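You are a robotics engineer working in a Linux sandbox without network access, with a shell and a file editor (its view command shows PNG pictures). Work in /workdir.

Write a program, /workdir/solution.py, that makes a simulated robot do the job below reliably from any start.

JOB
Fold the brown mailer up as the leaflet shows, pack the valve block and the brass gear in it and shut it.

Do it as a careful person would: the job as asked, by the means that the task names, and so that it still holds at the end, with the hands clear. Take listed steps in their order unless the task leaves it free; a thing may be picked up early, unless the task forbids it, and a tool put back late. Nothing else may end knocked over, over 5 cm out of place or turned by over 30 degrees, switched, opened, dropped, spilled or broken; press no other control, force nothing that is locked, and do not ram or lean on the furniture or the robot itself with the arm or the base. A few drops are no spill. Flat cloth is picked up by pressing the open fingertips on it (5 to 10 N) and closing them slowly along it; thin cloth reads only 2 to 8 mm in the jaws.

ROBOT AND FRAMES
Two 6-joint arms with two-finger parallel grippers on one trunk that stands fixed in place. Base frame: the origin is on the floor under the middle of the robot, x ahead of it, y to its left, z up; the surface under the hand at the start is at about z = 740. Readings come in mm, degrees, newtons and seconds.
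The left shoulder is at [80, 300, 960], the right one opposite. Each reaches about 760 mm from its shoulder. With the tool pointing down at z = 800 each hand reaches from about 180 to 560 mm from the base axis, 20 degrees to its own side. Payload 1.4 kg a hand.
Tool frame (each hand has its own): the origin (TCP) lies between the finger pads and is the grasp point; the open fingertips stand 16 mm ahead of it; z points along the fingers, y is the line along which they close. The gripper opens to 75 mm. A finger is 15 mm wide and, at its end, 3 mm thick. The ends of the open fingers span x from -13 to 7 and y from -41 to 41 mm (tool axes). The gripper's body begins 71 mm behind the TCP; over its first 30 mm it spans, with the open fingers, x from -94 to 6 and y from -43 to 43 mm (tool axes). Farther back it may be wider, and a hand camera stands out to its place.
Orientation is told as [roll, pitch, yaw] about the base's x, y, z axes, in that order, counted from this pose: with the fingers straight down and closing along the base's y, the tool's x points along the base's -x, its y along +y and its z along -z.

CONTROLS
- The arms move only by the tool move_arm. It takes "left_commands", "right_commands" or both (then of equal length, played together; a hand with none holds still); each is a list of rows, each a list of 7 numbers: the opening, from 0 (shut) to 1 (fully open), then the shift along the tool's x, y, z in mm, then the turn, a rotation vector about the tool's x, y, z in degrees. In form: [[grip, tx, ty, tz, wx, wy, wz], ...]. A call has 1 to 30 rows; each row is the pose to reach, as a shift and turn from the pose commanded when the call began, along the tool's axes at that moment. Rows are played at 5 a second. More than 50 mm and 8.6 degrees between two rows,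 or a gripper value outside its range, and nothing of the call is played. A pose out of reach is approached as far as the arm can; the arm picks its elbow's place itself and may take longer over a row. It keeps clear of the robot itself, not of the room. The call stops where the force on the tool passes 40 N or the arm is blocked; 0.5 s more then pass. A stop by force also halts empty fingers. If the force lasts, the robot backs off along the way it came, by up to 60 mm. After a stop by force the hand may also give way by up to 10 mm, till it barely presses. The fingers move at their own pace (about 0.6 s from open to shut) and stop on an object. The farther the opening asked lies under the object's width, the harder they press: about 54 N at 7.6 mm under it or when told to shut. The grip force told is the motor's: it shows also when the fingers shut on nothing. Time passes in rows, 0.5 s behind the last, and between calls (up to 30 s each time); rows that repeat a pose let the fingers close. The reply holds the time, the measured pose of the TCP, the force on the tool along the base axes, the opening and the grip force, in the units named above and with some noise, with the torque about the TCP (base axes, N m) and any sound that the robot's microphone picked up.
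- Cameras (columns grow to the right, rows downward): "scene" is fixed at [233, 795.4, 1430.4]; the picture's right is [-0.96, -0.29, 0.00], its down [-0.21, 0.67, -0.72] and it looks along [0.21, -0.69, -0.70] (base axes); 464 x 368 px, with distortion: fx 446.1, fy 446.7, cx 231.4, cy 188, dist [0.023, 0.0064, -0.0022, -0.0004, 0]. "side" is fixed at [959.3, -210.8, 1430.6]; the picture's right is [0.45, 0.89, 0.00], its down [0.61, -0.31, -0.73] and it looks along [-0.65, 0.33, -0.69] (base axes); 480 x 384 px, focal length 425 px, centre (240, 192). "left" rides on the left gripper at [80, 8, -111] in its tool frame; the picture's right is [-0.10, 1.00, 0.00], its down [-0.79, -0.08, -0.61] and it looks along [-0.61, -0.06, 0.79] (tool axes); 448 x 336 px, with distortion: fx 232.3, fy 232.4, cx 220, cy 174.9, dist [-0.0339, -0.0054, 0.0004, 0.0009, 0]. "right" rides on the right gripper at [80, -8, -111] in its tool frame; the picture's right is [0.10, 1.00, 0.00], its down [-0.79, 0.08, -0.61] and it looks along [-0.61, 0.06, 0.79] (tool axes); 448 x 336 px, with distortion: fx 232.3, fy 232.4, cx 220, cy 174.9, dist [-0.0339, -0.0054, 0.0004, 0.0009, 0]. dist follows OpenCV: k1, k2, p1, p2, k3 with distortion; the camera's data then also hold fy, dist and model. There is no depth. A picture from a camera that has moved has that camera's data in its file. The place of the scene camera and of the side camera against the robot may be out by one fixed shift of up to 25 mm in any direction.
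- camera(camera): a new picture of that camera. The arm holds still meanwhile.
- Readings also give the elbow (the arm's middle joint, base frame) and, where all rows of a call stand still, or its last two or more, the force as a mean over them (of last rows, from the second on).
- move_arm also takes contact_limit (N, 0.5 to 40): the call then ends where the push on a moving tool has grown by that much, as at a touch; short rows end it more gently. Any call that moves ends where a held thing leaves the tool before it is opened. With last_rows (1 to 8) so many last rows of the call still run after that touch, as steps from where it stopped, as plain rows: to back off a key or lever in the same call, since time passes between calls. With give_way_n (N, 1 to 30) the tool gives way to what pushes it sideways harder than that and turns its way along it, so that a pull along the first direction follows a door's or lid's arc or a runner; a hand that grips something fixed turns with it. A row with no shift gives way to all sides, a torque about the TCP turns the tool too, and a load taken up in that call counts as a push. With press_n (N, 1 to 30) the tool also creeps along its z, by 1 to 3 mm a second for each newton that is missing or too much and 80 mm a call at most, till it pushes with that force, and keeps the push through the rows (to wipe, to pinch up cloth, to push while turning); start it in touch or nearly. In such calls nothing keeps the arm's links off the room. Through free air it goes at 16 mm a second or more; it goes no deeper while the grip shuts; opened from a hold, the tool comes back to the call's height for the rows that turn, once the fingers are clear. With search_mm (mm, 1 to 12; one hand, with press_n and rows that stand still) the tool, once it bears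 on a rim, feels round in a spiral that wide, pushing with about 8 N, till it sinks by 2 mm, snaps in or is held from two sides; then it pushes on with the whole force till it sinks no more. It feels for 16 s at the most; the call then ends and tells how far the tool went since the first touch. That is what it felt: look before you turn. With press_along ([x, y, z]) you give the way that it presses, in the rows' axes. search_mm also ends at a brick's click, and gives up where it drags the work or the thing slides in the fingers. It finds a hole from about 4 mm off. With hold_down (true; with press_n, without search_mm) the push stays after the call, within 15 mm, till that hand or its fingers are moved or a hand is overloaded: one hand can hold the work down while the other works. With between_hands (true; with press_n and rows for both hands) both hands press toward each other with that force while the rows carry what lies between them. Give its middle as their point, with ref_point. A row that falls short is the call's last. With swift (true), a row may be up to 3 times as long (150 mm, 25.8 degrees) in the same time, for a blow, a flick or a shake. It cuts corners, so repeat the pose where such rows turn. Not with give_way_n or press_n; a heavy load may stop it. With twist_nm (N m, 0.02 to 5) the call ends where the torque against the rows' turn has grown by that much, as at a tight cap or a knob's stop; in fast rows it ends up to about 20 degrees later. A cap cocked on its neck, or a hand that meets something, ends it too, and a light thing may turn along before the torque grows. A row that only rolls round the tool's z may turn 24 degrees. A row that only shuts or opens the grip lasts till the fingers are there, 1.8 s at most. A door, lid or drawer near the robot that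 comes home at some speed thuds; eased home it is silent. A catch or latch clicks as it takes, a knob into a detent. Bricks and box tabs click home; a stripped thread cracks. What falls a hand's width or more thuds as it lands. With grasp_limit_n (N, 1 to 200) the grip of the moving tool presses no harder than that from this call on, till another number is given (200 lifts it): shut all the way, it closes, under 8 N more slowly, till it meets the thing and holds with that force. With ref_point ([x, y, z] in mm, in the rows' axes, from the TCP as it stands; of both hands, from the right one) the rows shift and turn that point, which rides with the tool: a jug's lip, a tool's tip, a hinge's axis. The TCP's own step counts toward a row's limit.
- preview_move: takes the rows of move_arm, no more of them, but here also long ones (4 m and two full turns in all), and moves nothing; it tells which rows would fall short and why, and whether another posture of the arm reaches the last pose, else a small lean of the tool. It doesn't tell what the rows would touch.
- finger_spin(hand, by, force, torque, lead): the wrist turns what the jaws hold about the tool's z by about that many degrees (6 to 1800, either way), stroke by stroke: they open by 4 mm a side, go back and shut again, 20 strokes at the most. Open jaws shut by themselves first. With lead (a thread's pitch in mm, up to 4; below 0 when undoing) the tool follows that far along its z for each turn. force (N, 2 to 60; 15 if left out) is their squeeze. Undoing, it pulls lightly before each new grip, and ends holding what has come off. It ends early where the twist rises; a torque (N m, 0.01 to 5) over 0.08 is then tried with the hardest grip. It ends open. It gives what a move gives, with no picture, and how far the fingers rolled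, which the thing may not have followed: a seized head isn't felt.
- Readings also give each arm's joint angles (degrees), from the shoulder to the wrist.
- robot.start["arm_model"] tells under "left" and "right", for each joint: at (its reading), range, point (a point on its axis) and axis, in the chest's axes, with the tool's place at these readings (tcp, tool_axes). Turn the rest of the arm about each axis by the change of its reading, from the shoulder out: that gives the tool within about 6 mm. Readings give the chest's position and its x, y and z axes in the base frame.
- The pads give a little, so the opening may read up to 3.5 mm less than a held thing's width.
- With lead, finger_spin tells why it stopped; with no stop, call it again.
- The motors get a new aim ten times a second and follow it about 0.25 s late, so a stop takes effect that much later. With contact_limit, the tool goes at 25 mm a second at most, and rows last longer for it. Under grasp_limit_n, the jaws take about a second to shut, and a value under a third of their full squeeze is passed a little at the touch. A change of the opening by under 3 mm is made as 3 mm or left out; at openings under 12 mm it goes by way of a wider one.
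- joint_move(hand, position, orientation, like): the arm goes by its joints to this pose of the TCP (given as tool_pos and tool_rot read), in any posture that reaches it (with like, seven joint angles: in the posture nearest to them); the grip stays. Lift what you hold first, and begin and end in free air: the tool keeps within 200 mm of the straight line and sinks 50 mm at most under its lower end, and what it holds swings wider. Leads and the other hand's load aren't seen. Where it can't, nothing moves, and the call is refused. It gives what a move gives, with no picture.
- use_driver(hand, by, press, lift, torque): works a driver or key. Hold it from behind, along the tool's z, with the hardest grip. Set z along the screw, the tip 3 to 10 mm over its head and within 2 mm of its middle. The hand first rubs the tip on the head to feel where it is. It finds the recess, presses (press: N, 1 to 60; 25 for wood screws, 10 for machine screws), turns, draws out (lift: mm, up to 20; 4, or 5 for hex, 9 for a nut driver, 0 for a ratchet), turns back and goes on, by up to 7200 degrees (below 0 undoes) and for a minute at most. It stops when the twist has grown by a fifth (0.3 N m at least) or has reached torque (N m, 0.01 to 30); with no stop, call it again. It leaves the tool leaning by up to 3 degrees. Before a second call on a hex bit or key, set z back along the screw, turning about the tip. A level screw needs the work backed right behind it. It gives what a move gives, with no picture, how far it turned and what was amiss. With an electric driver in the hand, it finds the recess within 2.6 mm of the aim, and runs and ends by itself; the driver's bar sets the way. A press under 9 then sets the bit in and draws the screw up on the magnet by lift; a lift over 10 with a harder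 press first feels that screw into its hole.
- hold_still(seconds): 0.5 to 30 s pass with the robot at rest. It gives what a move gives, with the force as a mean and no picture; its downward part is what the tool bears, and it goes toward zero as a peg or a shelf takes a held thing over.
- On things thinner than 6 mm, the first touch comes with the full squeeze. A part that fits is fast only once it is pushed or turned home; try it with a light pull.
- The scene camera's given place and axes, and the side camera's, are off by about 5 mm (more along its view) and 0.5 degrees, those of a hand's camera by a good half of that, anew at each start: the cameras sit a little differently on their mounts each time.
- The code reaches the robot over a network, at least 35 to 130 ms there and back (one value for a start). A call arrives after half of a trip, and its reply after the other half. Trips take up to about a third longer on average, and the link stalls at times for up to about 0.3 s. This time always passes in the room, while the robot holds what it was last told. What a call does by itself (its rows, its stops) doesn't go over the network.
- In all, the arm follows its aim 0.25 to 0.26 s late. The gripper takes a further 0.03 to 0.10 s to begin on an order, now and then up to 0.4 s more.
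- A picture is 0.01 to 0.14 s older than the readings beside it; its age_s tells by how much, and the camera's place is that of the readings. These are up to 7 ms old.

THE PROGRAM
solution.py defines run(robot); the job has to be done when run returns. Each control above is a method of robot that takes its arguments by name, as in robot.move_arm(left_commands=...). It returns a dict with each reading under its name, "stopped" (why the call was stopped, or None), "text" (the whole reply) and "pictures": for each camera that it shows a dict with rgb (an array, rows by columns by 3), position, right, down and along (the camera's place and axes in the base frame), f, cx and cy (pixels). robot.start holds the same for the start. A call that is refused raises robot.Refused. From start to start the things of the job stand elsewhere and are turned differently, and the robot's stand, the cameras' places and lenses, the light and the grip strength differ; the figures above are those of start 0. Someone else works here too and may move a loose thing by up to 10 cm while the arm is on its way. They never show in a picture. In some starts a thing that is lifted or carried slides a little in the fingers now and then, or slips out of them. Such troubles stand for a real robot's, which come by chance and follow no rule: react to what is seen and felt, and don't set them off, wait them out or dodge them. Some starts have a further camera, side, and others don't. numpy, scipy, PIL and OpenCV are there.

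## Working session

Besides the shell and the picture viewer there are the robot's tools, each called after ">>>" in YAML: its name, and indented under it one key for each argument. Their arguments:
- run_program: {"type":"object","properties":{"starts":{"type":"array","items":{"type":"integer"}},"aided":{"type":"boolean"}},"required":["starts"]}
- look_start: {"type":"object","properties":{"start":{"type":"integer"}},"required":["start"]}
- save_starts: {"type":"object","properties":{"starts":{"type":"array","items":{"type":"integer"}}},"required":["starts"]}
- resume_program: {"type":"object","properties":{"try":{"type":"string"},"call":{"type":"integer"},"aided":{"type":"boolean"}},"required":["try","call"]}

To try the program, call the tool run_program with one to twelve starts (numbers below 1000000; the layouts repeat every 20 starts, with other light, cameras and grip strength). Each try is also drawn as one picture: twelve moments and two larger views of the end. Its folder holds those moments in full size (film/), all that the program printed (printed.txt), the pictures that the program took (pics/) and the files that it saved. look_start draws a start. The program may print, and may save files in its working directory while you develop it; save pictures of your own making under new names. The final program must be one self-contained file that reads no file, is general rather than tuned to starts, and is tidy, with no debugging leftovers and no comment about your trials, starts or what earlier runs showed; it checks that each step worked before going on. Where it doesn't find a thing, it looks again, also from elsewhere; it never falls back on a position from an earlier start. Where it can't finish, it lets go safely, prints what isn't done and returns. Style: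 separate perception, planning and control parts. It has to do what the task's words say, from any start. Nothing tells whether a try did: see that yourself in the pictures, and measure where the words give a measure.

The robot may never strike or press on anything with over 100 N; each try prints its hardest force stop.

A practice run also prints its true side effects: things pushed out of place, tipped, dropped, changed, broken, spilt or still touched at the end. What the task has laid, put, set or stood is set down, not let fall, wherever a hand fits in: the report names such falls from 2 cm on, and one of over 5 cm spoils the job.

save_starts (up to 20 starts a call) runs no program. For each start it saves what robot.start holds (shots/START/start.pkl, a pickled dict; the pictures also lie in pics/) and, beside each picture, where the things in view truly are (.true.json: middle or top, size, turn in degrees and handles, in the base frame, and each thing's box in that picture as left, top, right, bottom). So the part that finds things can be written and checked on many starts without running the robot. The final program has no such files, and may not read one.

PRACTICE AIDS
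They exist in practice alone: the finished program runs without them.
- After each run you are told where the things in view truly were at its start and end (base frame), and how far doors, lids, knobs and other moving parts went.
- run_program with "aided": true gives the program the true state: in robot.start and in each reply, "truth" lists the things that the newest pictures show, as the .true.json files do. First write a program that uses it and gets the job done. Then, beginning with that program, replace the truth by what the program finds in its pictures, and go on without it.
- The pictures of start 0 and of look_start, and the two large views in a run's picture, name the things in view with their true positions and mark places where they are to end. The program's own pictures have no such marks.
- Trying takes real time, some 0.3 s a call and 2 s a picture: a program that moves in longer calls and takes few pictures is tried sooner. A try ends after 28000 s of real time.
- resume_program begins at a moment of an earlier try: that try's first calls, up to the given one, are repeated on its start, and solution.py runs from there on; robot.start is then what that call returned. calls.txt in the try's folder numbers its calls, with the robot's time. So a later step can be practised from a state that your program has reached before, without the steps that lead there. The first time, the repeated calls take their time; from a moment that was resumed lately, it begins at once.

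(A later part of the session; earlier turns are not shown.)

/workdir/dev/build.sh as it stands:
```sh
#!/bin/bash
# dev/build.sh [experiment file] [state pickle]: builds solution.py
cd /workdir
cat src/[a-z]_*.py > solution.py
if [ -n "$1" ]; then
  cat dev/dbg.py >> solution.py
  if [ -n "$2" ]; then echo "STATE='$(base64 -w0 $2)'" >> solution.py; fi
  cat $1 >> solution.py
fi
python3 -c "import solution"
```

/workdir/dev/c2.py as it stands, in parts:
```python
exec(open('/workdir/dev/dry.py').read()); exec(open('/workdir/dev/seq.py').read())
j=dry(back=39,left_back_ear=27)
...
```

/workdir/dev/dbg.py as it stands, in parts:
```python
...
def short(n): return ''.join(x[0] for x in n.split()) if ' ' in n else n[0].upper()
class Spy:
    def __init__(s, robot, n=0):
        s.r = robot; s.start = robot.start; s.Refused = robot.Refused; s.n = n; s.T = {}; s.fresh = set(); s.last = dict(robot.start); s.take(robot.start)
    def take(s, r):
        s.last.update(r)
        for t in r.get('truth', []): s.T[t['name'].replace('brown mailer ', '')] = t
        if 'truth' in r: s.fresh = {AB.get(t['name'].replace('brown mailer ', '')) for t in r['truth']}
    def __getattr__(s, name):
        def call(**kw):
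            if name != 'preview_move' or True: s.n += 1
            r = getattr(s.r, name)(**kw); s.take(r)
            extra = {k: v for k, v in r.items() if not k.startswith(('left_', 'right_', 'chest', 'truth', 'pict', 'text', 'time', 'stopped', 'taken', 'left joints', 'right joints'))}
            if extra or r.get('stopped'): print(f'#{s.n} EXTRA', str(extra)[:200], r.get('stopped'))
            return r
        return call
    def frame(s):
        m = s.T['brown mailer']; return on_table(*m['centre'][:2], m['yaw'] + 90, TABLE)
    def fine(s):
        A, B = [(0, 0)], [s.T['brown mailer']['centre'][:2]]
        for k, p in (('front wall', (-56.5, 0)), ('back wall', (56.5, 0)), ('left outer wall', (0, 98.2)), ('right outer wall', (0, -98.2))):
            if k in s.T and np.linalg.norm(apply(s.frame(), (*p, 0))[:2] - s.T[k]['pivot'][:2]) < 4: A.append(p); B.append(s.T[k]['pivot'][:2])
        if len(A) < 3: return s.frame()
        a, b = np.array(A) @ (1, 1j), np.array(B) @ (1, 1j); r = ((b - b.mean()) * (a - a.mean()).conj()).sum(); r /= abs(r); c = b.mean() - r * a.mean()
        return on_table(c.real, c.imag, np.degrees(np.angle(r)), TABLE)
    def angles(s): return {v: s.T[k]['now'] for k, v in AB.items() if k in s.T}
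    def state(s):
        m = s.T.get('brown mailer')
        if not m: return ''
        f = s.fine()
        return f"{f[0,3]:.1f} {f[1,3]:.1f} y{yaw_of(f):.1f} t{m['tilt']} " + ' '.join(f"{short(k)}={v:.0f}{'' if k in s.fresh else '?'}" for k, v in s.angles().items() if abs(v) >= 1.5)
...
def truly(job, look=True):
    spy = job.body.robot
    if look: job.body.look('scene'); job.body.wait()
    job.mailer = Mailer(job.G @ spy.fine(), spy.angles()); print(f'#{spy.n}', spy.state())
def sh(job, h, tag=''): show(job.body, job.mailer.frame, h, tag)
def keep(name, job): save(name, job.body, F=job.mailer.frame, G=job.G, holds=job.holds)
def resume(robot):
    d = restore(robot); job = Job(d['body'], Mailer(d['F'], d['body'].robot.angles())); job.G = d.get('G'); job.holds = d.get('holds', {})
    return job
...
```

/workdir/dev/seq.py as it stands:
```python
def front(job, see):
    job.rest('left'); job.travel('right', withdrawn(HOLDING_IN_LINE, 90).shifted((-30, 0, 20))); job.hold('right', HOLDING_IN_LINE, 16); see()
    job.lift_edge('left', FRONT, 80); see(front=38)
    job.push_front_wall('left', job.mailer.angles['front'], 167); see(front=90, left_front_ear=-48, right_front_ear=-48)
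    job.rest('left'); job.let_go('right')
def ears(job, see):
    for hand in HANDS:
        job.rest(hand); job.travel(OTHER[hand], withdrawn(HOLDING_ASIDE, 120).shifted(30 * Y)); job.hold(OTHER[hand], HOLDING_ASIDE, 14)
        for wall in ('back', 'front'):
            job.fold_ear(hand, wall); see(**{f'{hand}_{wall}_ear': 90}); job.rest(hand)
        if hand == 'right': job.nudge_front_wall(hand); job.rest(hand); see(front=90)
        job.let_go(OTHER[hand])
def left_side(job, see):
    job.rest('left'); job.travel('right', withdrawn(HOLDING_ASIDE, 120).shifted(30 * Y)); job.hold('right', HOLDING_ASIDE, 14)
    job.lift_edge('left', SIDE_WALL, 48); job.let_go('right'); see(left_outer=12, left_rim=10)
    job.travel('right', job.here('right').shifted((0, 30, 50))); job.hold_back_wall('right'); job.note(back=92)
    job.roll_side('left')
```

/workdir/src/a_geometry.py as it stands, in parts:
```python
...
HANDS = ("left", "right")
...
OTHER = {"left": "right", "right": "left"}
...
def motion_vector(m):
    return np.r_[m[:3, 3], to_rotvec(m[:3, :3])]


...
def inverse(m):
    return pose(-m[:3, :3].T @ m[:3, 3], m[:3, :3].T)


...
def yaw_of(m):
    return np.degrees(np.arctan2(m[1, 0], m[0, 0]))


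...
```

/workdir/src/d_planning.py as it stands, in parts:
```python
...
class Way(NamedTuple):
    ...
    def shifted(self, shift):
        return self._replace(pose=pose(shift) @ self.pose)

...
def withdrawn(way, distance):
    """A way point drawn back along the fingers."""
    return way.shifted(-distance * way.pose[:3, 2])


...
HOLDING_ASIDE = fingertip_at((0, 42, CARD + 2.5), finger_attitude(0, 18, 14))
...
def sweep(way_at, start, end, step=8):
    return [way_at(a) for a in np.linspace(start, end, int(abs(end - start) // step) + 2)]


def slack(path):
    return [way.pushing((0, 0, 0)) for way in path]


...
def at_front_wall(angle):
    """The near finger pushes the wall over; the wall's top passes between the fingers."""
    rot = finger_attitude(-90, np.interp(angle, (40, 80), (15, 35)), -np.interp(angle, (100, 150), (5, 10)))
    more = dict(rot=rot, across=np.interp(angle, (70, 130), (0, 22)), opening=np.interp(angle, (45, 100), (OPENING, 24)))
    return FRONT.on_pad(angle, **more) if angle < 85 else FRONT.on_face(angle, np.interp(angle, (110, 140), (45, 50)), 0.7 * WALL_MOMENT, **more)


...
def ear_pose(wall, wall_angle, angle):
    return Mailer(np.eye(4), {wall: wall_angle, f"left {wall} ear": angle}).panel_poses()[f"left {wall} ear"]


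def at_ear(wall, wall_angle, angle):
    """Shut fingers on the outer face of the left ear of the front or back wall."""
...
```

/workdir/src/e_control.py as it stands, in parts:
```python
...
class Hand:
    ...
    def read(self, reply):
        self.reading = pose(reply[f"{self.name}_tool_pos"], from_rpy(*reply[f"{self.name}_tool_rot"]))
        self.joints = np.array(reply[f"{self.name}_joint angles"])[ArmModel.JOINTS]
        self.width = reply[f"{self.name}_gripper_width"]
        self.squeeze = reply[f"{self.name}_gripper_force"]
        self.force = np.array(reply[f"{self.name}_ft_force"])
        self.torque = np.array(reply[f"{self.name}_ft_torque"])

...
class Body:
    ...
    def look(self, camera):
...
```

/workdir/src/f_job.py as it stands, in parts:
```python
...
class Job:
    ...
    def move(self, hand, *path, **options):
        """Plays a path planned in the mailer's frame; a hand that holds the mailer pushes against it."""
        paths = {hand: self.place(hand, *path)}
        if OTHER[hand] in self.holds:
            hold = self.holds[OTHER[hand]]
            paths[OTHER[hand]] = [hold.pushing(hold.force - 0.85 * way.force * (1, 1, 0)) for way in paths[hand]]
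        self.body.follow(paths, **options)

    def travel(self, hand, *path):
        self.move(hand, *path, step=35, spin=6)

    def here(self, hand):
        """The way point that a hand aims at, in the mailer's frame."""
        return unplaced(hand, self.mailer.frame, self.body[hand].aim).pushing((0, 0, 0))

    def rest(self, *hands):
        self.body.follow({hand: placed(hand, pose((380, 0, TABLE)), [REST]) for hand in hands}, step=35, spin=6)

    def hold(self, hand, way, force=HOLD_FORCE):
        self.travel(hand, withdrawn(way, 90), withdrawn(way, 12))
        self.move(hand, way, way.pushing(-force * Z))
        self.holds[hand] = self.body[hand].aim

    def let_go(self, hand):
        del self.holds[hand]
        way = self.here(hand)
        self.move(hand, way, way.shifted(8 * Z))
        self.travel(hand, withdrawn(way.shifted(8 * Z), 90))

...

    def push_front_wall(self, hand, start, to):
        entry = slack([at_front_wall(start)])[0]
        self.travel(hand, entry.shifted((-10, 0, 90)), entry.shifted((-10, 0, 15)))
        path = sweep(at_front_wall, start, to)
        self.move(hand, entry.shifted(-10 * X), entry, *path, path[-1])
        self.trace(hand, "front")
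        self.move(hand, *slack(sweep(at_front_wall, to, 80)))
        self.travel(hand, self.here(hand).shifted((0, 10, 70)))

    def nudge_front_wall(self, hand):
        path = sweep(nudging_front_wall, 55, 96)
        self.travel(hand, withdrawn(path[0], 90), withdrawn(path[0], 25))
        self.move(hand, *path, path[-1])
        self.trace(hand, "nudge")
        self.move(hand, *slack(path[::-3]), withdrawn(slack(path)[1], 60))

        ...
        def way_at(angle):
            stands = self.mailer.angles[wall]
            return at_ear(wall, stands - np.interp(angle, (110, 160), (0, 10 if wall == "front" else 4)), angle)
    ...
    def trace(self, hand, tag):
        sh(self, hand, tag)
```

>>> resume_program:
  try: "050_start17"
  call: 125
  aided: true

```text
start 17: the program ran to its end; ended at 385 s after 73 calls; force stops 0; side effects: none; picture: runs/051_start17/film.png
truly, at the start (base frame, mm): brown mailer middle [379.0, 4.0, 741.0], turned -98.0 degrees; valve block middle [484.0, 325.0, 748.0], turned -75.0 degrees; brown mailer inside top [383.0, 3.0, 743.0], turned -98.0 degrees; brass gear middle [558.0, -288.0, 748.0], turned 89.0 degrees; brown mailer right inner wall middle [351.0, -194.0, 741.0], turned to 0.0 degrees (shut 90.0, open 0.0); brown mailer left inner wall middle [406.0, 201.0, 741.0], turned to 0.0 degrees (shut 90.0, open 0.0); brown mailer right wall top middle [356.0, -160.0, 741.0], turned to 0.0 degrees (shut 90.0, open 0.0); brown mailer left wall top middle [402.0, 167.0, 741.0], turned to 0.0 degrees (shut 90.0, open 0.0); brown mailer right outer wall middle [360.0, -125.0, 741.0], turned to -0.0 degrees (shut 90.0, open 0.0); brown mailer right front ear middle [276.0, -103.0, 741.0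], turned to -0.0 degrees (shut 90.0, open 0.0); brown mailer left front ear middle [310.0, 135.0, 741.0], turned to -0.0 degrees (shut 90.0, open 0.0)
truly, at the end (base frame, mm): brown mailer middle [407.0, -29.0, 741.0], turned -106.0 degrees; valve block middle [484.0, 325.0, 748.0], turned -75.0 degrees; brown mailer inside top [411.0, -30.0, 743.0], turned -106.0 degrees; brass gear middle [558.0, -288.0, 748.0], turned 89.0 degrees; brown mailer right front ear middle [319.0, -129.0, 772.0], turned to -4.8 degrees (shut 90.0, open 0.0); brown mailer right outer wall middle [371.0, -154.0, 742.0], turned to 0.0 degrees (shut 90.0, open 0.0); brown mailer left outer wall middle [442.0, 96.0, 742.0], turned to 0.0 degrees (shut 90.0, open 0.0); brown mailer left front ear middle [372.0, 101.0, 772.0], turned to -33.9 degrees (shut 90.0, open 0.0); brown mailer right wall top middle [362.0, -188.0, 742.0], turned to 1.1 degrees (shut 90.0, open 0.0); brown mailer left back ear middle [511.0, 63.0, 768.0], turned to 26.9 degrees (shut 90.0, open 0.0); brown mailer front wall middle [354.0, -14.0, 773.0], turned to 93.2 degrees (shut 90.0, open 0.0); brown mailer left wall top middle [452.0, 130.0, 742.0], turned to -0.0 degrees (shut 90.0, open 0.0); brown mailer right back ear middle [453.0, -167.0, 758.0], turned to -1.4 degrees (shut 90.0, open 0.0); brown mailer right inner wall middle [352.0, -221.0, 742.0], turned to -0.0 degrees (shut 90.0, open 0.0); brown mailer back wall middle [486.0, -52.0, 759.0], turned to 33.7 degrees (shut 90.0, open 0.0); brown mailer left inner wall middle [461.0, 163.0, 742.0], turned to 0.0 degrees (shut 90.0, open 0.0)
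truly, parts that move: brown mailer right inner wall turns from 90 (shut) to 0 (open) degrees: 0 at the start, 0 to 0 on the way, -0 at the end; brown mailer left inner wall turns from 90 (shut) to 0 (open) degrees: 0 at the start, 0 to 0 on the way, 0 at the end; brown mailer right wall top turns from 90 (shut) to 0 (open) degrees: 0 at the start, 0 to 1.2 on the way, 1.1 at the end; brown mailer left wall top turns from 90 (shut) to 0 (open) degrees: 0 at the start, 0 to 0.2 on the way, -0 at the end; brown mailer right outer wall turns from 90 (shut) to 0 (open) degrees: -0 at the start, -0 to -0 on the way, 0 at the end; brown mailer right front ear turns from 90 (shut) to 0 (open) degrees: -0 at the start, -78.9 to -0 on the way, -4.8 at the end; brown mailer left front ear turns from 90 (shut) to 0 (open) degrees: -0 at the start, -78.9 to -0 on the way, -33.9 at the end; brown mailer left outer wall turns from 90 (shut) to 0 (open) degrees: 0 at the start, 0 to 0.4 on the way, 0 at the end
#134 back l tip=69.4 46.3 36.3 err=-0.7 -10.3 10.4 P=2.5 -1.5 -1.1 |F|=3 w=0/39 | 371.6 -11.2 y-4.4 t0 F=95 B=38 lfe=-43 lbe=27 rfe=-43
#138 371.6 -11.2 y-4.4 t0 F=95 B=38 lfe=-43 lbe=27 rfe=-43
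#142 front l tip=-60.0 47.3 37.7 err=-15.6 -9.5 15.1 P=-3.7 1.5 1.8 |F|=4 w=0/40 | 395.0 -16.8 y-24.0 t0 F=94 B=37 lfe=-34 lbe=27 rfe=-43
#146 395.0 -15.6 y-24.6 t0 F=94 B=37 lfe=-34 lbe=27 rfe=-43
#155 back r tip=65.8 -51.3 38.9 err=-5.0 5.3 13.5 P=1.6 2.0 -2.3 |F|=4 w=0/40 | 395.2 -15.6 y-24.6 t0 F=94 B=32 lfe=-34 lbe=27 rfe=-43
#159 395.2 -15.6 y-24.6 t0 F=94 B=32 lfe=-34 lbe=27 rfe=-43
#163 front r tip=-62.4 -48.2 44.1 err=-17.8 8.6 21.3 P=0.1 1.2 0.4 |F|=1 w=0/39 | 407.4 -17.4 y-16.1 t0 F=95 B=33 lfe=-34 lbe=27 rfe=-5
#167 408.0 -17.6 y-16.0 t0 F=95 B=33 lfe=-34 lbe=27 rfe=-5
#170 nudge r tip=-51.9 -49.7 75.5 err=3.9 10.3 24.1 P=2.0 2.3 -0.7 |F|=3 w=0/39 | 406.4 -16.6 y-15.7 t0 F=95 B=33 lfe=-34 lbe=27 rfe=-5
#174 406.0 -16.4 y-16.0 t0 F=95 B=33 lfe=-34 lbe=27 rfe=-5
SAVED s8 176
#188 406.6 -29.0 y-15.5 t0 F=95 B=34 lfe=-34 lbe=27 rfe=-5
#192 pinch r tip=60.5 -87.9 60.4 err=-2.9 7.1 9.8 P=5.6 2.7 -0.6 |F|=7 w=0/39 | 406.6 -29.0 y-15.5 t0 F=95? B=34 lfe=-34 lbe=27 rfe=-5
#193 up r tip=-15.5 -102.3 23.6 err=-33.8 -7.3 -9.6 P=-0.2 -0.9 -0.3 |F|=2 w=0/39 | 406.6 -29.0 y-15.5 t0 F=93 B=34 lfe=-34 lbe=27 rfe=-5
#196 150 l tip=-13.0 48.1 99.5 err=-13.0 -7.9 4.4 P=0.5 -0.7 -1.0 |F|=2 w=60/0 | 406.6 -29.0 y-15.5 t0 F=93 B=34 lfe=-34 lbe=27 rfe=-5
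#197 268 l tip=-1.2 69.8 43.3 err=-1.2 -19.0 12.5 P=-0.1 1.2 0.3 |F|=1 w=13/0 | 406.6 -29.0 y-15.5 t0 F=93 B=34 lfe=-34 lbe=27 rfe=-5
#198 squeeze l tip=-1.2 75.5 41.9 err=-1.2 -13.3 11.1 P=-0.6 0.4 -0.1 |F|=1 w=0/0 | 406.6 -29.0 y-15.5 t0 F=93 B=34 lfe=-34 lbe=27 rfe=-5
SAVED s9 198
```

View /workdir/runs/051_start17/film.png

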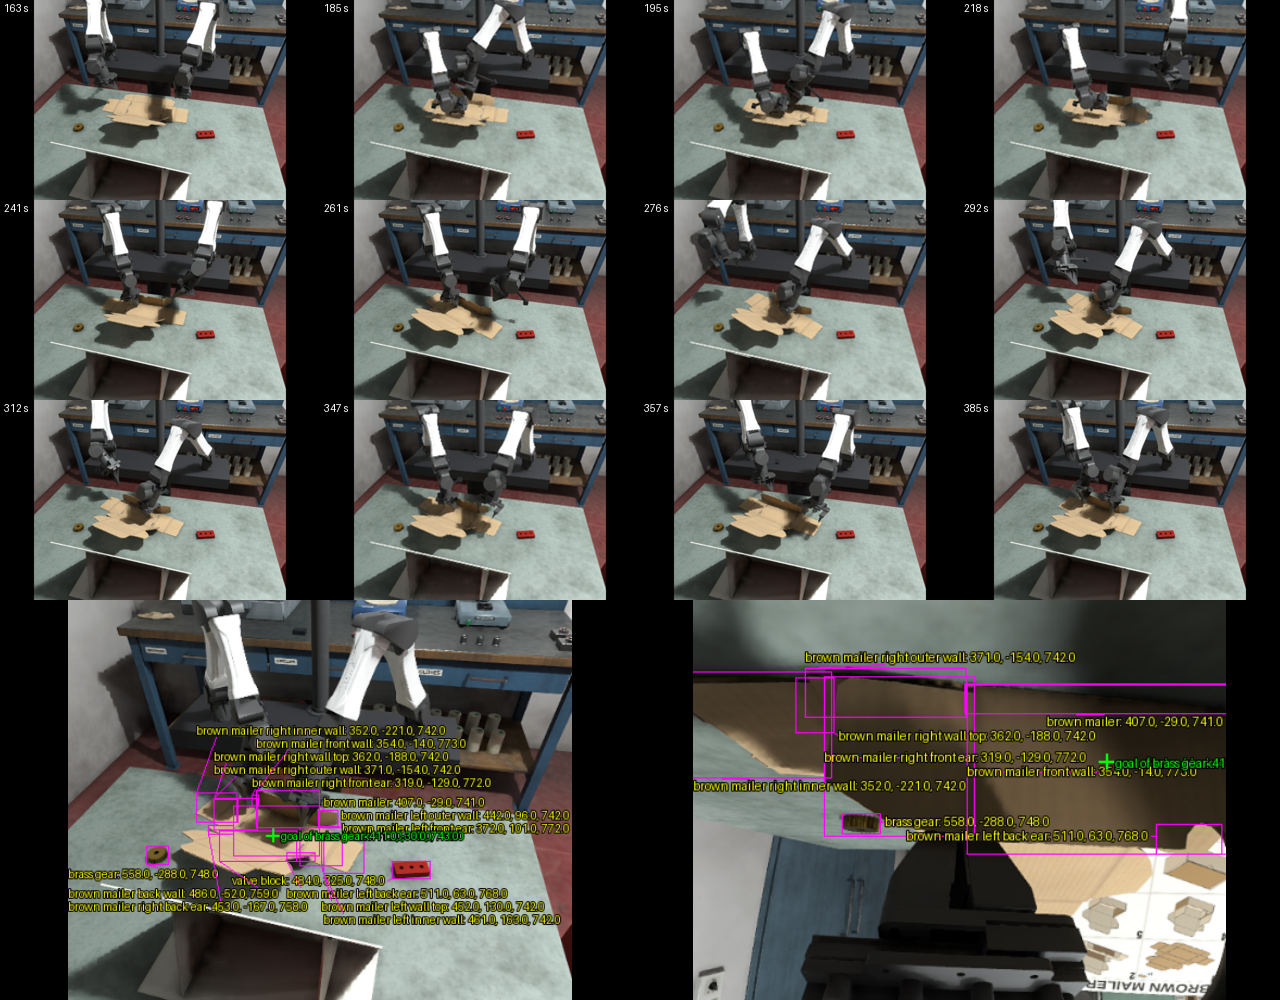

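```bash
cd /workdir && tail -n 80 runs/051_start17/calls.txt | cut -c1-150 | head -40; cat runs/050_start17/printed.txt | cut -c1-200; ls runs/051_start17/film runs/051_start17/pics
```

```text
119 204.5 s move_arm
120 205.6 s move_arm
121 206.7 s move_arm
122 210.8 s move_arm
123 212.2 s move_arm
124 212.2 s camera
125 213.3 s hold_still
126 215.8 s move_arm
127 217.7 s move_arm
128 218.9 s move_arm
129 219.7 s move_arm
130 223.3 s move_arm
131 224.9 s move_arm
132 226.7 s move_arm
133 230.6 s move_arm
134 236.4 s move_arm
135 239.7 s move_arm
136 240.9 s move_arm
137 241.0 s camera
138 242.2 s hold_still
139 245.0 s move_arm
140 248.4 s move_arm
141 255.1 s move_arm
142 256.5 s move_arm
143 259.7 s move_arm
144 261.0 s move_arm
145 261.1 s camera
146 262.2 s hold_still
147 265.0 s move_arm
148 266.6 s move_arm
149 267.9 s move_arm
150 270.6 s move_arm
151 272.6 s move_arm
152 274.2 s move_arm
153 276.0 s move_arm
154 280.4 s move_arm
155 286.9 s move_arm
156 290.1 s move_arm
157 291.4 s move_arm
158 291.5 s camera
#103 367.4 -0.6 y-0.3 t0 B=39 lbe=27
#109 367.2 -0.4 y-0.6 t0 F=39 B=39 lbe=27
SAVED s6 110
136 [-20.6  42.   39.3] [ 8.2 -1.3 -7.5] 10 136.3 -2.7
140 [-19.   41.7  37.5] [ 7.6 -1.6 -9.7] 11 139.1 -7.6
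144 [-17.   41.7  34.6] [  7.7  -3.8 -13.6] 15 142.9 -16.0
148 [-15.5  42.2  32.1] [  6.5  -2.7 -14.5] 15 145.9 -23.9
152 [-14.4  41.9  29.9] [  8.1  -2.9 -15.3] 17 148.7 -32.8
156 [-12.2  41.9  26.2] [  5.4  -3.6 -13.4] 13 153.7 -52.0
160 [-10.3  41.5  21.9] [  6.   -3.1 -12.2] 14 159.4 -71.2
164 [-10.1  41.6  20.1] [  6.4  -4.7 -18.7] 19 160.7 -76.1
168 [-10.6  40.6  18.6] [  7.9  -7.9 -24.5] 28 161.7 -78.9
172 [-12.7  41.   14.5] [  7.1  -8.5 -28.8] 32 161.9 -78.8
176 [-13.2  41.   13.4] [  7.3 -12.4 -35.6] 40 162.2 -78.8
#125 367.2 -0.2 y-0.6 t0 F=95 B=38 lfe=-43 lbe=27 rfe=-43
SAVED s7 125
runs/051_start17/film:
00_163s.png
01_185s.png
02_195s.png
03_218s.png
04_241s.png
05_261s.png
06_276s.png
07_292s.png
08_312s.png
09_347s.png
10_357s.png
11_385s.png

runs/051_start17/pics:
170_scene.json
170_scene.png
179_scene.json
179_scene.png
194_scene.json
194_scene.png
203_scene.json
203_scene.png
210_scene.json
210_scene.png
225_scene.json
225_scene.png
```

```bash
cd /workdir && python3 - <<'E'
s=open('dev/dbg.py').read()
s=s.replace("""            if extra or r.get('stopped'): print(f'#{s.n} EXTRA', str(extra)[:200], r.get('stopped'))
""","""            if extra or r.get('stopped'): print(f'#{s.n} EXTRA', str(extra)[:200], r.get('stopped'))
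            if Spy.verbose and 'brown mailer' in s.T: s.diff()
""")
s=s.replace("""class Spy:
""","""class Spy:
    verbose = False; seen = None
    def diff(s):
        f = s.fine(); now = dict(x=f[0, 3], y=f[1, 3], yaw=yaw_of(f), tilt=s.T['brown mailer']['tilt'], **{short(k): v for k, v in s.angles().items()})
        if s.seen is None: s.seen = now
        ch = {k: v for k, v in now.items() if abs(v - s.seen.get(k, 0)) > (1.5 if k in ('x', 'y', 'yaw') else 2.5)}
        if ch:
            st = [f'{f.name}:{f.lineno}' for f in traceback.extract_stack() if f.name not in ('move', 'travel', '<module>', 'call', 'diff', '_send', 'follow', 'run', 'grip')]
            print(f'  ~{s.n} {st[-1]}', ' '.join(f'{k}={v:.0f}' for k, v in ch.items())); s.seen = {**s.seen, **ch}
""")
open('dev/dbg.py','w').write(s)
E
cat > dev/x12.py <<'E'
def main(robot):
    job = resume(robot); body = job.body; spy = body.robot; see = lambda **k: truly(job); Spy.verbose = True
    job.rest('left'); job.let_go('right'); hand = 'left'; see()
    job.rest(hand); job.travel(OTHER[hand], withdrawn(HOLDING_ASIDE, 120).shifted(30 * Y)); job.hold(OTHER[hand], HOLDING_ASIDE, 14); sh(job, 'right')
    keep('s8', job)
    wall = 'back'; way_at = lambda a: at_ear(wall, job.mailer.angles[wall], a); start = 27
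    entry = slack([way_at(start)])[0]
    behind = -10 * ear_pose(wall, job.mailer.angles[wall], start)[:3, 2]
    job.travel(hand, withdrawn(entry, 90).shifted(behind + 30 * Z), withdrawn(entry, 35).shifted(behind)); sh(job, hand); body.look('left'); body.look('scene')
    job.move(hand, entry.shifted(behind)); sh(job, hand); body.look('left'); body.look('scene')
    for a in (27, 40, 55, 70, 90, 110):
        job.move(hand, way_at(a)); sh(job, hand, a)
        if a in (27, 55, 90): body.look('left'); body.look('scene')
E
dev/build.sh dev/x12.py runs/050_start17/s7.pkl
```

```text
(no output)
```

>>> resume_program:
  try: "050_start17"
  call: 125
  aided: true

```text
start 17: the program ran to its end; ended at 240 s after 27 calls; force stops 0; side effects: none; picture: runs/052_start17/film.png
truly, at the start (base frame, mm): brown mailer middle [379.0, 4.0, 741.0], turned -98.0 degrees; valve block middle [484.0, 325.0, 748.0], turned -75.0 degrees; brown mailer inside top [383.0, 3.0, 743.0], turned -98.0 degrees; brass gear middle [558.0, -288.0, 748.0], turned 89.0 degrees; brown mailer right inner wall middle [351.0, -194.0, 741.0], turned to 0.0 degrees (shut 90.0, open 0.0); brown mailer left inner wall middle [406.0, 201.0, 741.0], turned to 0.0 degrees (shut 90.0, open 0.0); brown mailer right wall top middle [356.0, -160.0, 741.0], turned to 0.0 degrees (shut 90.0, open 0.0); brown mailer left wall top middle [402.0, 167.0, 741.0], turned to 0.0 degrees (shut 90.0, open 0.0); brown mailer right outer wall middle [360.0, -125.0, 741.0], turned to -0.0 degrees (shut 90.0, open 0.0); brown mailer right front ear middle [276.0, -103.0, 741.0], turned to -0.0 degrees (shut 90.0, open 0.0); brown mailer left front ear middle [310.0, 135.0, 741.0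], turned to -0.0 degrees (shut 90.0, open 0.0)
truly, at the end (base frame, mm): brown mailer middle [371.0, -13.0, 741.0], turned -95.0 degrees; valve block middle [484.0, 325.0, 748.0], turned -75.0 degrees; brown mailer inside top [375.0, -13.0, 743.0], turned -95.0 degrees; brass gear middle [558.0, -288.0, 748.0], turned 89.0 degrees; brown mailer front wall middle [318.0, -8.0, 773.0], turned to 95.2 degrees (shut 90.0, open 0.0); brown mailer left back ear middle [454.0, 98.0, 769.0], turned to 26.7 degrees (shut 90.0, open 0.0); brown mailer left outer wall middle [382.0, 117.0, 742.0], turned to 0.0 degrees (shut 90.0, open 0.0); brown mailer right front ear middle [291.0, -120.0, 773.0], turned to -43.1 degrees (shut 90.0, open 0.0); brown mailer right outer wall middle [360.0, -142.0, 742.0], turned to 0.0 degrees (shut 90.0, open 0.0); brown mailer left wall top middle [385.0, 151.0, 742.0], turned to 0.2 degrees (shut 90.0, open 0.0); brown mailer back wall middle [452.0, -20.0, 761.0], turned to 38.2 degrees (shut 90.0, open 0.0); brown mailer left front ear middle [310.0, 106.0, 773.0], turned to -43.1 degrees (shut 90.0, open 0.0); brown mailer left lid wing middle [529.0, 85.0, 815.0], turned to 0.0 degrees (shut 90.0, open 0.0); brown mailer right back ear middle [441.0, -139.0, 760.0], turned to 0.0 degrees (shut 90.0, open 0.0); brown mailer left inner wall middle [388.0, 186.0, 742.0], turned to 0.0 degrees (shut 90.0, open 0.0); brown mailer right wall top middle [357.0, -177.0, 742.0], turned to 0.2 degrees (shut 90.0, open 0.0)
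truly, parts that move: brown mailer right inner wall turns from 90 (shut) to 0 (open) degrees: 0 at the start, 0 to 0 on the way, 0 at the end; brown mailer left inner wall turns from 90 (shut) to 0 (open) degrees: 0 at the start, 0 to 0 on the way, 0 at the end; brown mailer right wall top turns from 90 (shut) to 0 (open) degrees: 0 at the start, 0 to 0.2 on the way, 0.2 at the end; brown mailer left wall top turns from 90 (shut) to 0 (open) degrees: 0 at the start, 0 to 0.2 on the way, 0.2 at the end; brown mailer right outer wall turns from 90 (shut) to 0 (open) degrees: -0 at the start, -0 to -0 on the way, 0 at the end; brown mailer right front ear turns from 90 (shut) to 0 (open) degrees: -0 at the start, -43.1 to -0 on the way, -43.1 at the end; brown mailer left front ear turns from 90 (shut) to 0 (open) degrees: -0 at the start, -43.1 to -0 on the way, -43.1 at the end; brown mailer back wall turns from 90 (shut) to 0 (open) degrees: 38.5 at the start, 38.1 to 38.5 on the way, 38.2 at the end
#130 367.2 -0.2 y-0.6 t0 F=95 B=38 lfe=-43? lbe=27 rfe=-43
#134  r tip=-18.4 -45.5 11.9 err=-18.4 -3.5 6.4 P=-0.7 -0.2 -1.2 |F|=1 w=0/40 | 367.2 -0.2 y-0.6 t0 F=95 B=38 lfe=-43 lbe=27 rfe=-43
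SAVED s8 134
#135  l tip=68.6 153.7 50.2 err=-4.1 -11.9 4.2 P=-0.8 -0.4 -1.1 |F|=1 w=0/39 | 367.2 -0.2 y-0.6 t0 F=95 B=38 lfe=-43 lbe=27 rfe=-43
  ~138 main:1020 x=371 y=-11 yaw=-4 tilt=6
#138  l tip=79.1 124.9 33.1 err=-2.0 -12.7 6.5 P=3.2 -0.7 -2.5 |F|=4 w=0/40 | 371.2 -11.0 y-4.3 t6 F=95 B=38 lfe=-43 lbe=27 rfe=-43
  ~141 main:1022 y=-13 tilt=0
#141 27 l tip=71.2 119.0 40.8 err=-4.3 -14.1 7.2 P=-3.2 -1.7 2.9 |F|=5 w=0/39 | 371.0 -13.0 y-4.8 t0 F=95 B=38 lfe=-43 lbe=27 rfe=-43
#144 40 l tip=60.9 112.5 52.0 err=-7.9 -16.6 13.2 P=-2.7 -0.8 1.6 |F|=4 w=0/40 | 371.0 -13.0 y-4.8 t0 F=95 B=38 lfe=-43 lbe=27 rfe=-43
#145 55 l tip=54.1 105.4 58.4 err=-7.9 -17.0 14.7 P=-2.8 -0.1 1.3 |F|=4 w=0/39 | 371.0 -13.0 y-4.8 t0 F=95 B=38 lfe=-43 lbe=27 rfe=-43
#148 70 l tip=51.1 95.5 60.9 err=-5.2 -18.3 14.0 P=-3.0 0.0 1.2 |F|=4 w=0/39 | 371.0 -13.0 y-4.8 t0 F=95 B=38 lfe=-43 lbe=27 rfe=-43
#149 90 l tip=48.3 81.0 63.9 err=-2.8 -19.5 15.6 P=-2.1 0.3 1.1 |F|=3 w=0/39 | 371.0 -13.0 y-4.8 t0 F=95 B=38 lfe=-43 lbe=27 rfe=-43
#152 110 l tip=49.1 69.5 62.7 err=-2.4 -17.0 14.7 P=-2.3 0.5 2.0 |F|=4 w=0/40 | 371.0 -13.0 y-4.8 t0 F=95 B=38 lfe=-43 lbe=27 rfe=-43
```

```bash
cd /workdir && tail -n 8 runs/050_start17/calls.txt; sed -n 118,127p runs/052_start17/calls.txt; cat > dev/x13.py <<'E'
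def main(robot):
    job = resume(robot); body = job.body; spy = body.robot; hand = 'left'
    def gap(): return ' '.join(f"{h[0]}:{motion_vector(inverse(body[h].command) @ body[h].reading)} {np.linalg.norm(body[h].force):.0f}" for h in HANDS)
    for a in range(136, 186, 4):
        job.move(hand, at_front_wall(a - 2), at_front_wall(a)); H = body['left']
        if a > 160: print(a, gap(), spy.last['text'][:60].replace('\n', '|'))
        if np.linalg.norm(H.force) > 33: break
    job.move(hand, *slack(sweep(at_front_wall, a, 80))); print(gap(), spy.last['text'][:200]); job.travel(hand, job.here(hand).shifted((0, 10, 70))); print(gap())
    job.rest('left'); job.let_go('right'); print(gap())
E
dev/build.sh dev/x13.py runs/050_start17/s6.pkl
```

```text
118 203.5 s move_arm
119 204.5 s move_arm
120 205.6 s move_arm
121 206.7 s move_arm
122 210.8 s move_arm
123 212.2 s move_arm
124 212.2 s camera
125 213.3 s hold_still
118 203.5 s move_arm
119 204.5 s move_arm
120 205.6 s move_arm
121 206.7 s move_arm
122 210.8 s move_arm
123 212.2 s move_arm
124 212.2 s camera
125 213.3 s hold_still
126 215.8 s move_arm
127 217.6 s move_arm
```

>>> resume_program:
  try: "050_start17"
  call: 110
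  aided: true

```text
start 17: the program ran to its end; ended at 207 s after 11 calls; force stops 1, the hardest at 43 N; side effects: mailer is still touched; mailer front is still touched; picture: runs/053_start17/film.png
truly, at the start (base frame, mm): brown mailer middle [379.0, 4.0, 741.0], turned -98.0 degrees; valve block middle [484.0, 325.0, 748.0], turned -75.0 degrees; brown mailer inside top [383.0, 3.0, 743.0], turned -98.0 degrees; brass gear middle [558.0, -288.0, 748.0], turned 89.0 degrees; brown mailer right inner wall middle [351.0, -194.0, 741.0], turned to 0.0 degrees (shut 90.0, open 0.0); brown mailer left inner wall middle [406.0, 201.0, 741.0], turned to 0.0 degrees (shut 90.0, open 0.0); brown mailer right wall top middle [356.0, -160.0, 741.0], turned to 0.0 degrees (shut 90.0, open 0.0); brown mailer left wall top middle [402.0, 167.0, 741.0], turned to 0.0 degrees (shut 90.0, open 0.0); brown mailer right outer wall middle [360.0, -125.0, 741.0], turned to -0.0 degrees (shut 90.0, open 0.0); brown mailer right front ear middle [276.0, -103.0, 741.0], turned to -0.0 degrees (shut 90.0, open 0.0); brown mailer left front ear middle [310.0, 135.0, 741.0], turned to -0.0 degrees (shut 90.0, open 0.0)
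truly, at the end (base frame, mm): brown mailer middle [367.0, 0.0, 741.0], turned -90.0 degrees; valve block middle [484.0, 325.0, 748.0], turned -75.0 degrees; brown mailer inside top [371.0, 0.0, 743.0], turned -90.0 degrees; brass gear middle [558.0, -288.0, 748.0], turned 89.0 degrees; brown mailer back wall middle [448.0, -1.0, 761.0], turned to 38.5 degrees (shut 90.0, open 0.0); brown mailer front wall middle [340.0, 0.0, 752.0], turned to 161.3 degrees (shut 90.0, open 0.0); brown mailer left front ear middle [332.0, 100.0, 774.0], turned to -78.9 degrees (shut 90.0, open 0.0); brown mailer left outer wall middle [368.0, 130.0, 741.0], turned to 0.0 degrees (shut 90.0, open 0.0); brown mailer left back ear middle [441.0, 116.0, 769.0], turned to 27.1 degrees (shut 90.0, open 0.0); brown mailer right back ear middle [446.0, -121.0, 760.0], turned to 0.0 degrees (shut 90.0, open 0.0); brown mailer lid middle [516.0, -1.0, 815.0], turned to 0.0 degrees (shut 90.0, open 0.0); brown mailer left wall top middle [368.0, 165.0, 742.0], turned to 0.2 degrees (shut 90.0, open 0.0); brown mailer right front ear middle [330.0, -100.0, 774.0], turned to -78.9 degrees (shut 90.0, open 0.0); brown mailer right outer wall middle [366.0, -130.0, 741.0], turned to 0.0 degrees (shut 90.0, open 0.0); brown mailer left inner wall middle [369.0, 199.0, 742.0], turned to 0.0 degrees (shut 90.0, open 0.0); brown mailer right lid wing middle [515.0, -112.0, 815.0], turned to 0.0 degrees (shut 90.0, open 0.0)
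truly, parts that move: brown mailer right inner wall turns from 90 (shut) to 0 (open) degrees: 0 at the start, 0 to 0 on the way, 0 at the end; brown mailer left inner wall turns from 90 (shut) to 0 (open) degrees: 0 at the start, 0 to 0 on the way, 0 at the end; brown mailer right wall top turns from 90 (shut) to 0 (open) degrees: 0 at the start, 0 to 0.2 on the way, 0.2 at the end; brown mailer left wall top turns from 90 (shut) to 0 (open) degrees: 0 at the start, 0 to 0.2 on the way, 0.2 at the end; brown mailer right outer wall turns from 90 (shut) to 0 (open) degrees: -0 at the start, -0 to -0 on the way, 0 at the end; brown mailer right front ear turns from 90 (shut) to 0 (open) degrees: -0 at the start, -78.9 to -0 on the way, -78.9 at the end; brown mailer left front ear turns from 90 (shut) to 0 (open) degrees: -0 at the start, -78.9 to -0 on the way, -78.9 at the end; brown mailer left outer wall turns from 90 (shut) to 0 (open) degrees: 0 at the start, 0 to 0 on the way, 0 at the end
164 l:[-13.9  -1.3  -1.9   1.3  -3.1  -0.7] 19 r:[-23.5   6.4 -12.1  -2.   -5.2   1.1] 25 time: 203.5|left_tool_pos: [368.8, 46.6, 777.8]|left_tool_ro
168 l:[-16.1  -0.5  -3.3   1.3  -3.5  -0.6] 28 r:[-22.4   7.5 -11.8  -2.2  -5.2   1.2] 27 time: 204.5|left_tool_pos: [368.1, 45.9, 776.2]|left_tool_ro
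172 l:[-16.1  -1.1  -3.1   1.6  -3.7  -0.7] 33 r:[-22.6   8.6 -11.5  -2.4  -5.2   1.4] 27 time: 205.5|left_tool_pos: [366.4, 46.1, 771.7]|left_tool_ro
#121 EXTRA {'stops so far': '1, the hardest at 43 N'} stopped in row 2 (left hand): the force on the tool passed its limit at 43 N (the readings are from after the stop); the commanded pose is now the measured one
 at_front_wall(a)); H = body['left']
    ~~~~~~~~^^^^^^^^^^^^^^^^^^^^^^^^^^^^^^^^^^^^^^^^^^^^^^
  File "solution.py", line 829, in move
    self.body.follow(paths, **options)
    ~~~~~~~~~~~~~~~~^^^^^^^^^^^^^^^^^^
  File "solution.py", line 775, in follow
    self._send(self.robot.move_arm, paths, **arguments, **options)
    ~~~~~~~~~~^^^^^^^^^^^^^^^^^^^^^^^^^^^^^^^^^^^^^^^^^^^^^^^^^^^^
  File "solution.py", line 761, in _send
    raise Trouble(f"a move did not get through ({reason})")
<run_path>.Trouble: a move did not get through (stopped in row 2 (left hand): the force on the tool passed its limit at 43 N (the readings are from after the stop); the commanded pose is now the measured one)
```

```bash
cd /workdir && python3 - <<'E'
s=open('src/f_job.py').read()
a=s.index("    def push_front_wall"); b=s.index("    def nudge_front_wall")
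s=s[:a]+'''    def push_front_wall(self, hand, start):
        entry = slack([at_front_wall(start)])[0]
        self.travel(hand, entry.shifted((-10, 0, 90)), entry.shifted((-10, 0, 15)))
        self.move(hand, entry.shifted(-10 * X), entry, *sweep(at_front_wall, start, 132))
        self.finish_front_wall(hand)

    def finish_front_wall(self, hand):
        for angle in range(136, 166, 4):
            self.move(hand, at_front_wall(angle - 2), at_front_wall(angle))
            if np.linalg.norm(self.body[hand].force) > (22 if angle > 155 else 30):
                break
        self.trace(hand, f"front {angle}")
        self.move(hand, *slack(sweep(at_front_wall, angle, 80)))
        self.travel(hand, self.here(hand).shifted((0, 10, 70)))

'''+s[b:]
open('src/f_job.py','w').write(s)
s=open('dev/seq.py').read().replace("job.mailer.angles['front'], 167)","job.mailer.angles['front'])")
open('dev/seq.py','w').write(s)
E
cat > dev/x12.py <<'E'
def main(robot):
    job = resume(robot); body = job.body; spy = body.robot; see = lambda **k: truly(job); Spy.verbose = True
    job.finish_front_wall('left')
    job.rest('left'); job.let_go('right'); see(); keep('s7', job)
    ears(job, see); keep('s8', job)
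    left_side(job, see); keep('s9', job)
E
cat dev/seq.py >> dev/x12.py; dev/build.sh dev/x12.py runs/050_start17/s6.pkl
```

```text
(no output)
```

>>> resume_program:
  try: "050_start17"
  call: 110
  aided: true

```text
start 17: the program ran to its end; ended at 381 s after 85 calls; force stops 0; side effects: mailer right back ear is still touched; mailer left back ear is still touched; picture: runs/054_start17/film.png
truly, at the start (base frame, mm): brown mailer middle [379.0, 4.0, 741.0], turned -98.0 degrees; valve block middle [484.0, 325.0, 748.0], turned -75.0 degrees; brown mailer inside top [383.0, 3.0, 743.0], turned -98.0 degrees; brass gear middle [558.0, -288.0, 748.0], turned 89.0 degrees; brown mailer right inner wall middle [351.0, -194.0, 741.0], turned to 0.0 degrees (shut 90.0, open 0.0); brown mailer left inner wall middle [406.0, 201.0, 741.0], turned to 0.0 degrees (shut 90.0, open 0.0); brown mailer right wall top middle [356.0, -160.0, 741.0], turned to 0.0 degrees (shut 90.0, open 0.0); brown mailer left wall top middle [402.0, 167.0, 741.0], turned to 0.0 degrees (shut 90.0, open 0.0); brown mailer right outer wall middle [360.0, -125.0, 741.0], turned to -0.0 degrees (shut 90.0, open 0.0); brown mailer right front ear middle [276.0, -103.0, 741.0], turned to -0.0 degrees (shut 90.0, open 0.0); brown mailer left front ear middle [310.0, 135.0, 741.0], turned to -0.0 degrees (shut 90.0, open 0.0)
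truly, at the end (base frame, mm): brown mailer middle [395.0, -9.0, 741.0], turned -92.0 degrees; valve block middle [484.0, 325.0, 748.0], turned -75.0 degrees; brown mailer inside top [399.0, -9.0, 743.0], turned -92.0 degrees; brass gear middle [558.0, -288.0, 748.0], turned 89.0 degrees; brown mailer right back ear middle [423.0, -105.0, 771.0], turned to 90.0 degrees (shut 90.0, open 0.0); brown mailer left back ear middle [429.0, 86.0, 771.0], turned to 88.9 degrees (shut 90.0, open 0.0); brown mailer right outer wall middle [391.0, -139.0, 742.0], turned to 0.0 degrees (shut 90.0, open 0.0); brown mailer left outer wall middle [400.0, 121.0, 742.0], turned to -0.0 degrees (shut 90.0, open 0.0); brown mailer left front ear middle [344.0, 113.0, 772.0], turned to 3.4 degrees (shut 90.0, open 0.0); brown mailer right front ear middle [336.0, -127.0, 772.0], turned to 4.6 degrees (shut 90.0, open 0.0); brown mailer right wall top middle [390.0, -173.0, 742.0], turned to 1.1 degrees (shut 90.0, open 0.0); brown mailer left wall top middle [401.0, 156.0, 742.0], turned to 8.5 degrees (shut 90.0, open 0.0); brown mailer right lid wing middle [446.0, -121.0, 860.0], turned to 0.0 degrees (shut 90.0, open 0.0); brown mailer left lid wing middle [453.0, 100.0, 860.0], turned to 0.0 degrees (shut 90.0, open 0.0); brown mailer back wall middle [451.0, -11.0, 773.0], turned to 91.3 degrees (shut 90.0, open 0.0); brown mailer front wall middle [338.0, -7.0, 773.0], turned to 89.1 degrees (shut 90.0, open 0.0)
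truly, parts that move: brown mailer right inner wall turns from 90 (shut) to 0 (open) degrees: 0 at the start, 0 to 0 on the way, -0 at the end; brown mailer left inner wall turns from 90 (shut) to 0 (open) degrees: 0 at the start, -1.2 to 0 on the way, -1.2 at the end; brown mailer right wall top turns from 90 (shut) to 0 (open) degrees: 0 at the start, 0 to 1.3 on the way, 1.1 at the end; brown mailer left wall top turns from 90 (shut) to 0 (open) degrees: 0 at the start, 0 to 8.5 on the way, 8.5 at the end; brown mailer right outer wall turns from 90 (shut) to 0 (open) degrees: -0 at the start, -0 to 1.1 on the way, 0 at the end; brown mailer right front ear turns from 90 (shut) to 0 (open) degrees: -0 at the start, -76.3 to 26.9 on the way, 4.6 at the end; brown mailer left front ear turns from 90 (shut) to 0 (open) degrees: -0 at the start, -76.3 to 29 on the way, 3.4 at the end; brown mailer back wall turns from 90 (shut) to 0 (open) degrees: 38.5 at the start, 33.2 to 91.5 on the way, 91.3 at the end
=-37? lbe=27 rfe=-37
SAVED s7 125
  ~131 fold_ear:909 B=33 lbe=165
#131 back l tip=72.2 57.3 25.4 err=2.1 0.7 -0.5 P=3.8 -1.4 -2.2 |F|=4 w=0/39 | 366.6 0.8 y-0.3 t0 F=92 B=33 lfe=-37 lbe=165 rfe=-37
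  ~132 fold_ear:911 lbe=86
#135 366.6 0.8 y-0.3 t0 F=92 B=33 lfe=-37 lbe=86 rfe=-37
  ~138 fold_ear:909 x=376 y=-10 yaw=-4 F=98 lfe=29
  ~139 fold_ear:909 y=-13 yaw=-3 F=94 lfe=8
#139 front l tip=-65.6 92.1 15.6 err=-19.8 35.3 -7.7 P=-5.8 -19.2 -22.9 |F|=28 w=0/39 | 375.4 -13.4 y-2.6 t0 F=94 B=34 lfe=8 lbe=86 rfe=-37
  ~140 fold_ear:911 x=381 y=-11 yaw=-6 F=105
  ~141 fold_ear:912 F=92 lfe=5
#143 382.0 -11.0 y-6.3 t0 F=92 B=34 lfe=5 lbe=86 rfe=-37
  ~145 let_go:849 y=-9
  ~152 fold_ear:909 rbe=164
#152 back r tip=73.0 -58.2 24.1 err=0.9 -1.7 -0.5 P=3.8 2.0 -2.9 |F|=5 w=0/40 | 381.6 -8.6 y-6.7 t0 F=92 B=34 lfe=5 lbe=86 rfe=-37 rbe=164
  ~153 fold_ear:911 rbe=86
#156 381.6 -8.6 y-6.7 t0 F=92 B=33 lfe=5 lbe=86 rfe=-37 rbe=86
  ~159 fold_ear:909 x=390 y=-1 F=95 rfe=27
  ~160 fold_ear:909 y=2 rfe=12
#160 front r tip=-69.7 -93.4 14.9 err=-24.0 -36.6 -8.4 P=-5.6 18.7 -23.5 |F|=28 w=0/39 | 390.0 2.0 y-6.3 t0 F=95 B=34 lfe=4 lbe=86 rfe=12 rbe=86
  ~161 fold_ear:911 x=399 y=-3 yaw=-2 F=100
  ~162 fold_ear:912 F=92 rfe=5
#164 399.8 -3.4 y-1.3 t0 F=92 B=34 lfe=3 lbe=86 rfe=5 rbe=86
  ~167 nudge_front_wall:897 F=102
#167 nudge r tip=-50.5 -58.8 56.1 err=5.3 1.2 4.7 P=3.5 1.6 -2.4 |F|=4 w=0/39 | 399.8 -3.4 y-1.3 t0 F=102 B=34 lfe=3 lbe=86 rfe=5 rbe=86
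  ~168 nudge_front_wall:899 F=92
#171 399.8 -3.4 y-1.3 t0 F=92 B=34 lfe=3 lbe=86 rfe=5 rbe=86
SAVED s8 173
  ~179 lift_edge:870 F=89 lr=8
#185 399.6 -4.0 y-1.3 t0 F=89 B=34 lfe=3 lbe=86 lr=8 rfe=5 rbe=86
  ~189 hold_back_wall:919 y=-7 rbe=90
#189 pinch r tip=57.8 -98.2 48.5 err=-5.7 -3.2 -2.0 P=-6.3 -2.8 -0.8 |F|=7 w=2/51 | 399.8 -7.4 y-2.2 t0 F=89? B=34 lfe=3 lbe=86 lr=8 rfe=5 rbe=90
  ~190 hold_back_wall:921 x=396 y=-10 B=91
#190 up r tip=8.8 -100.9 22.9 err=-9.6 -5.9 -10.3 P=-3.7 -0.9 -4.4 |F|=8 w=2/50 | 396.2 -10.2 y-2.3 t0 F=89 B=91 lfe=3 lbe=86? lr=8 rfe=5 rbe=90
#193 150 l tip=-12.6 56.7 86.0 err=-12.6 0.7 -9.0 P=0.5 -0.7 -1.3 |F|=1 w=60/0 | 395.4 -9.0 y-2.0 t0 F=89 B=91 lfe=3 lbe=86 lr=8? rfe=5 rbe=90
#194 268 l tip=-0.7 82.1 31.6 err=-0.7 -6.7 0.8 P=-1.9 2.6 3.2 |F|=4 w=13/0 | 395.4 -9.0 y-2.0 t0 F=89 B=92 lfe=3 lbe=88 lr=8 rfe=5 rbe=90
  ~195 roll_side:932 lbe=89
#195 squeeze l tip=-1.1 86.4 30.6 err=-1.1 -2.4 -0.1 P=1.4 1.2 -1.8 |F|=2 w=2/26 | 395.4 -8.8 y-2.0 t0 F=89 B=91 lfe=3 lbe=89 lr=8 rfe=5 rbe=90
SAVED s9 195
```

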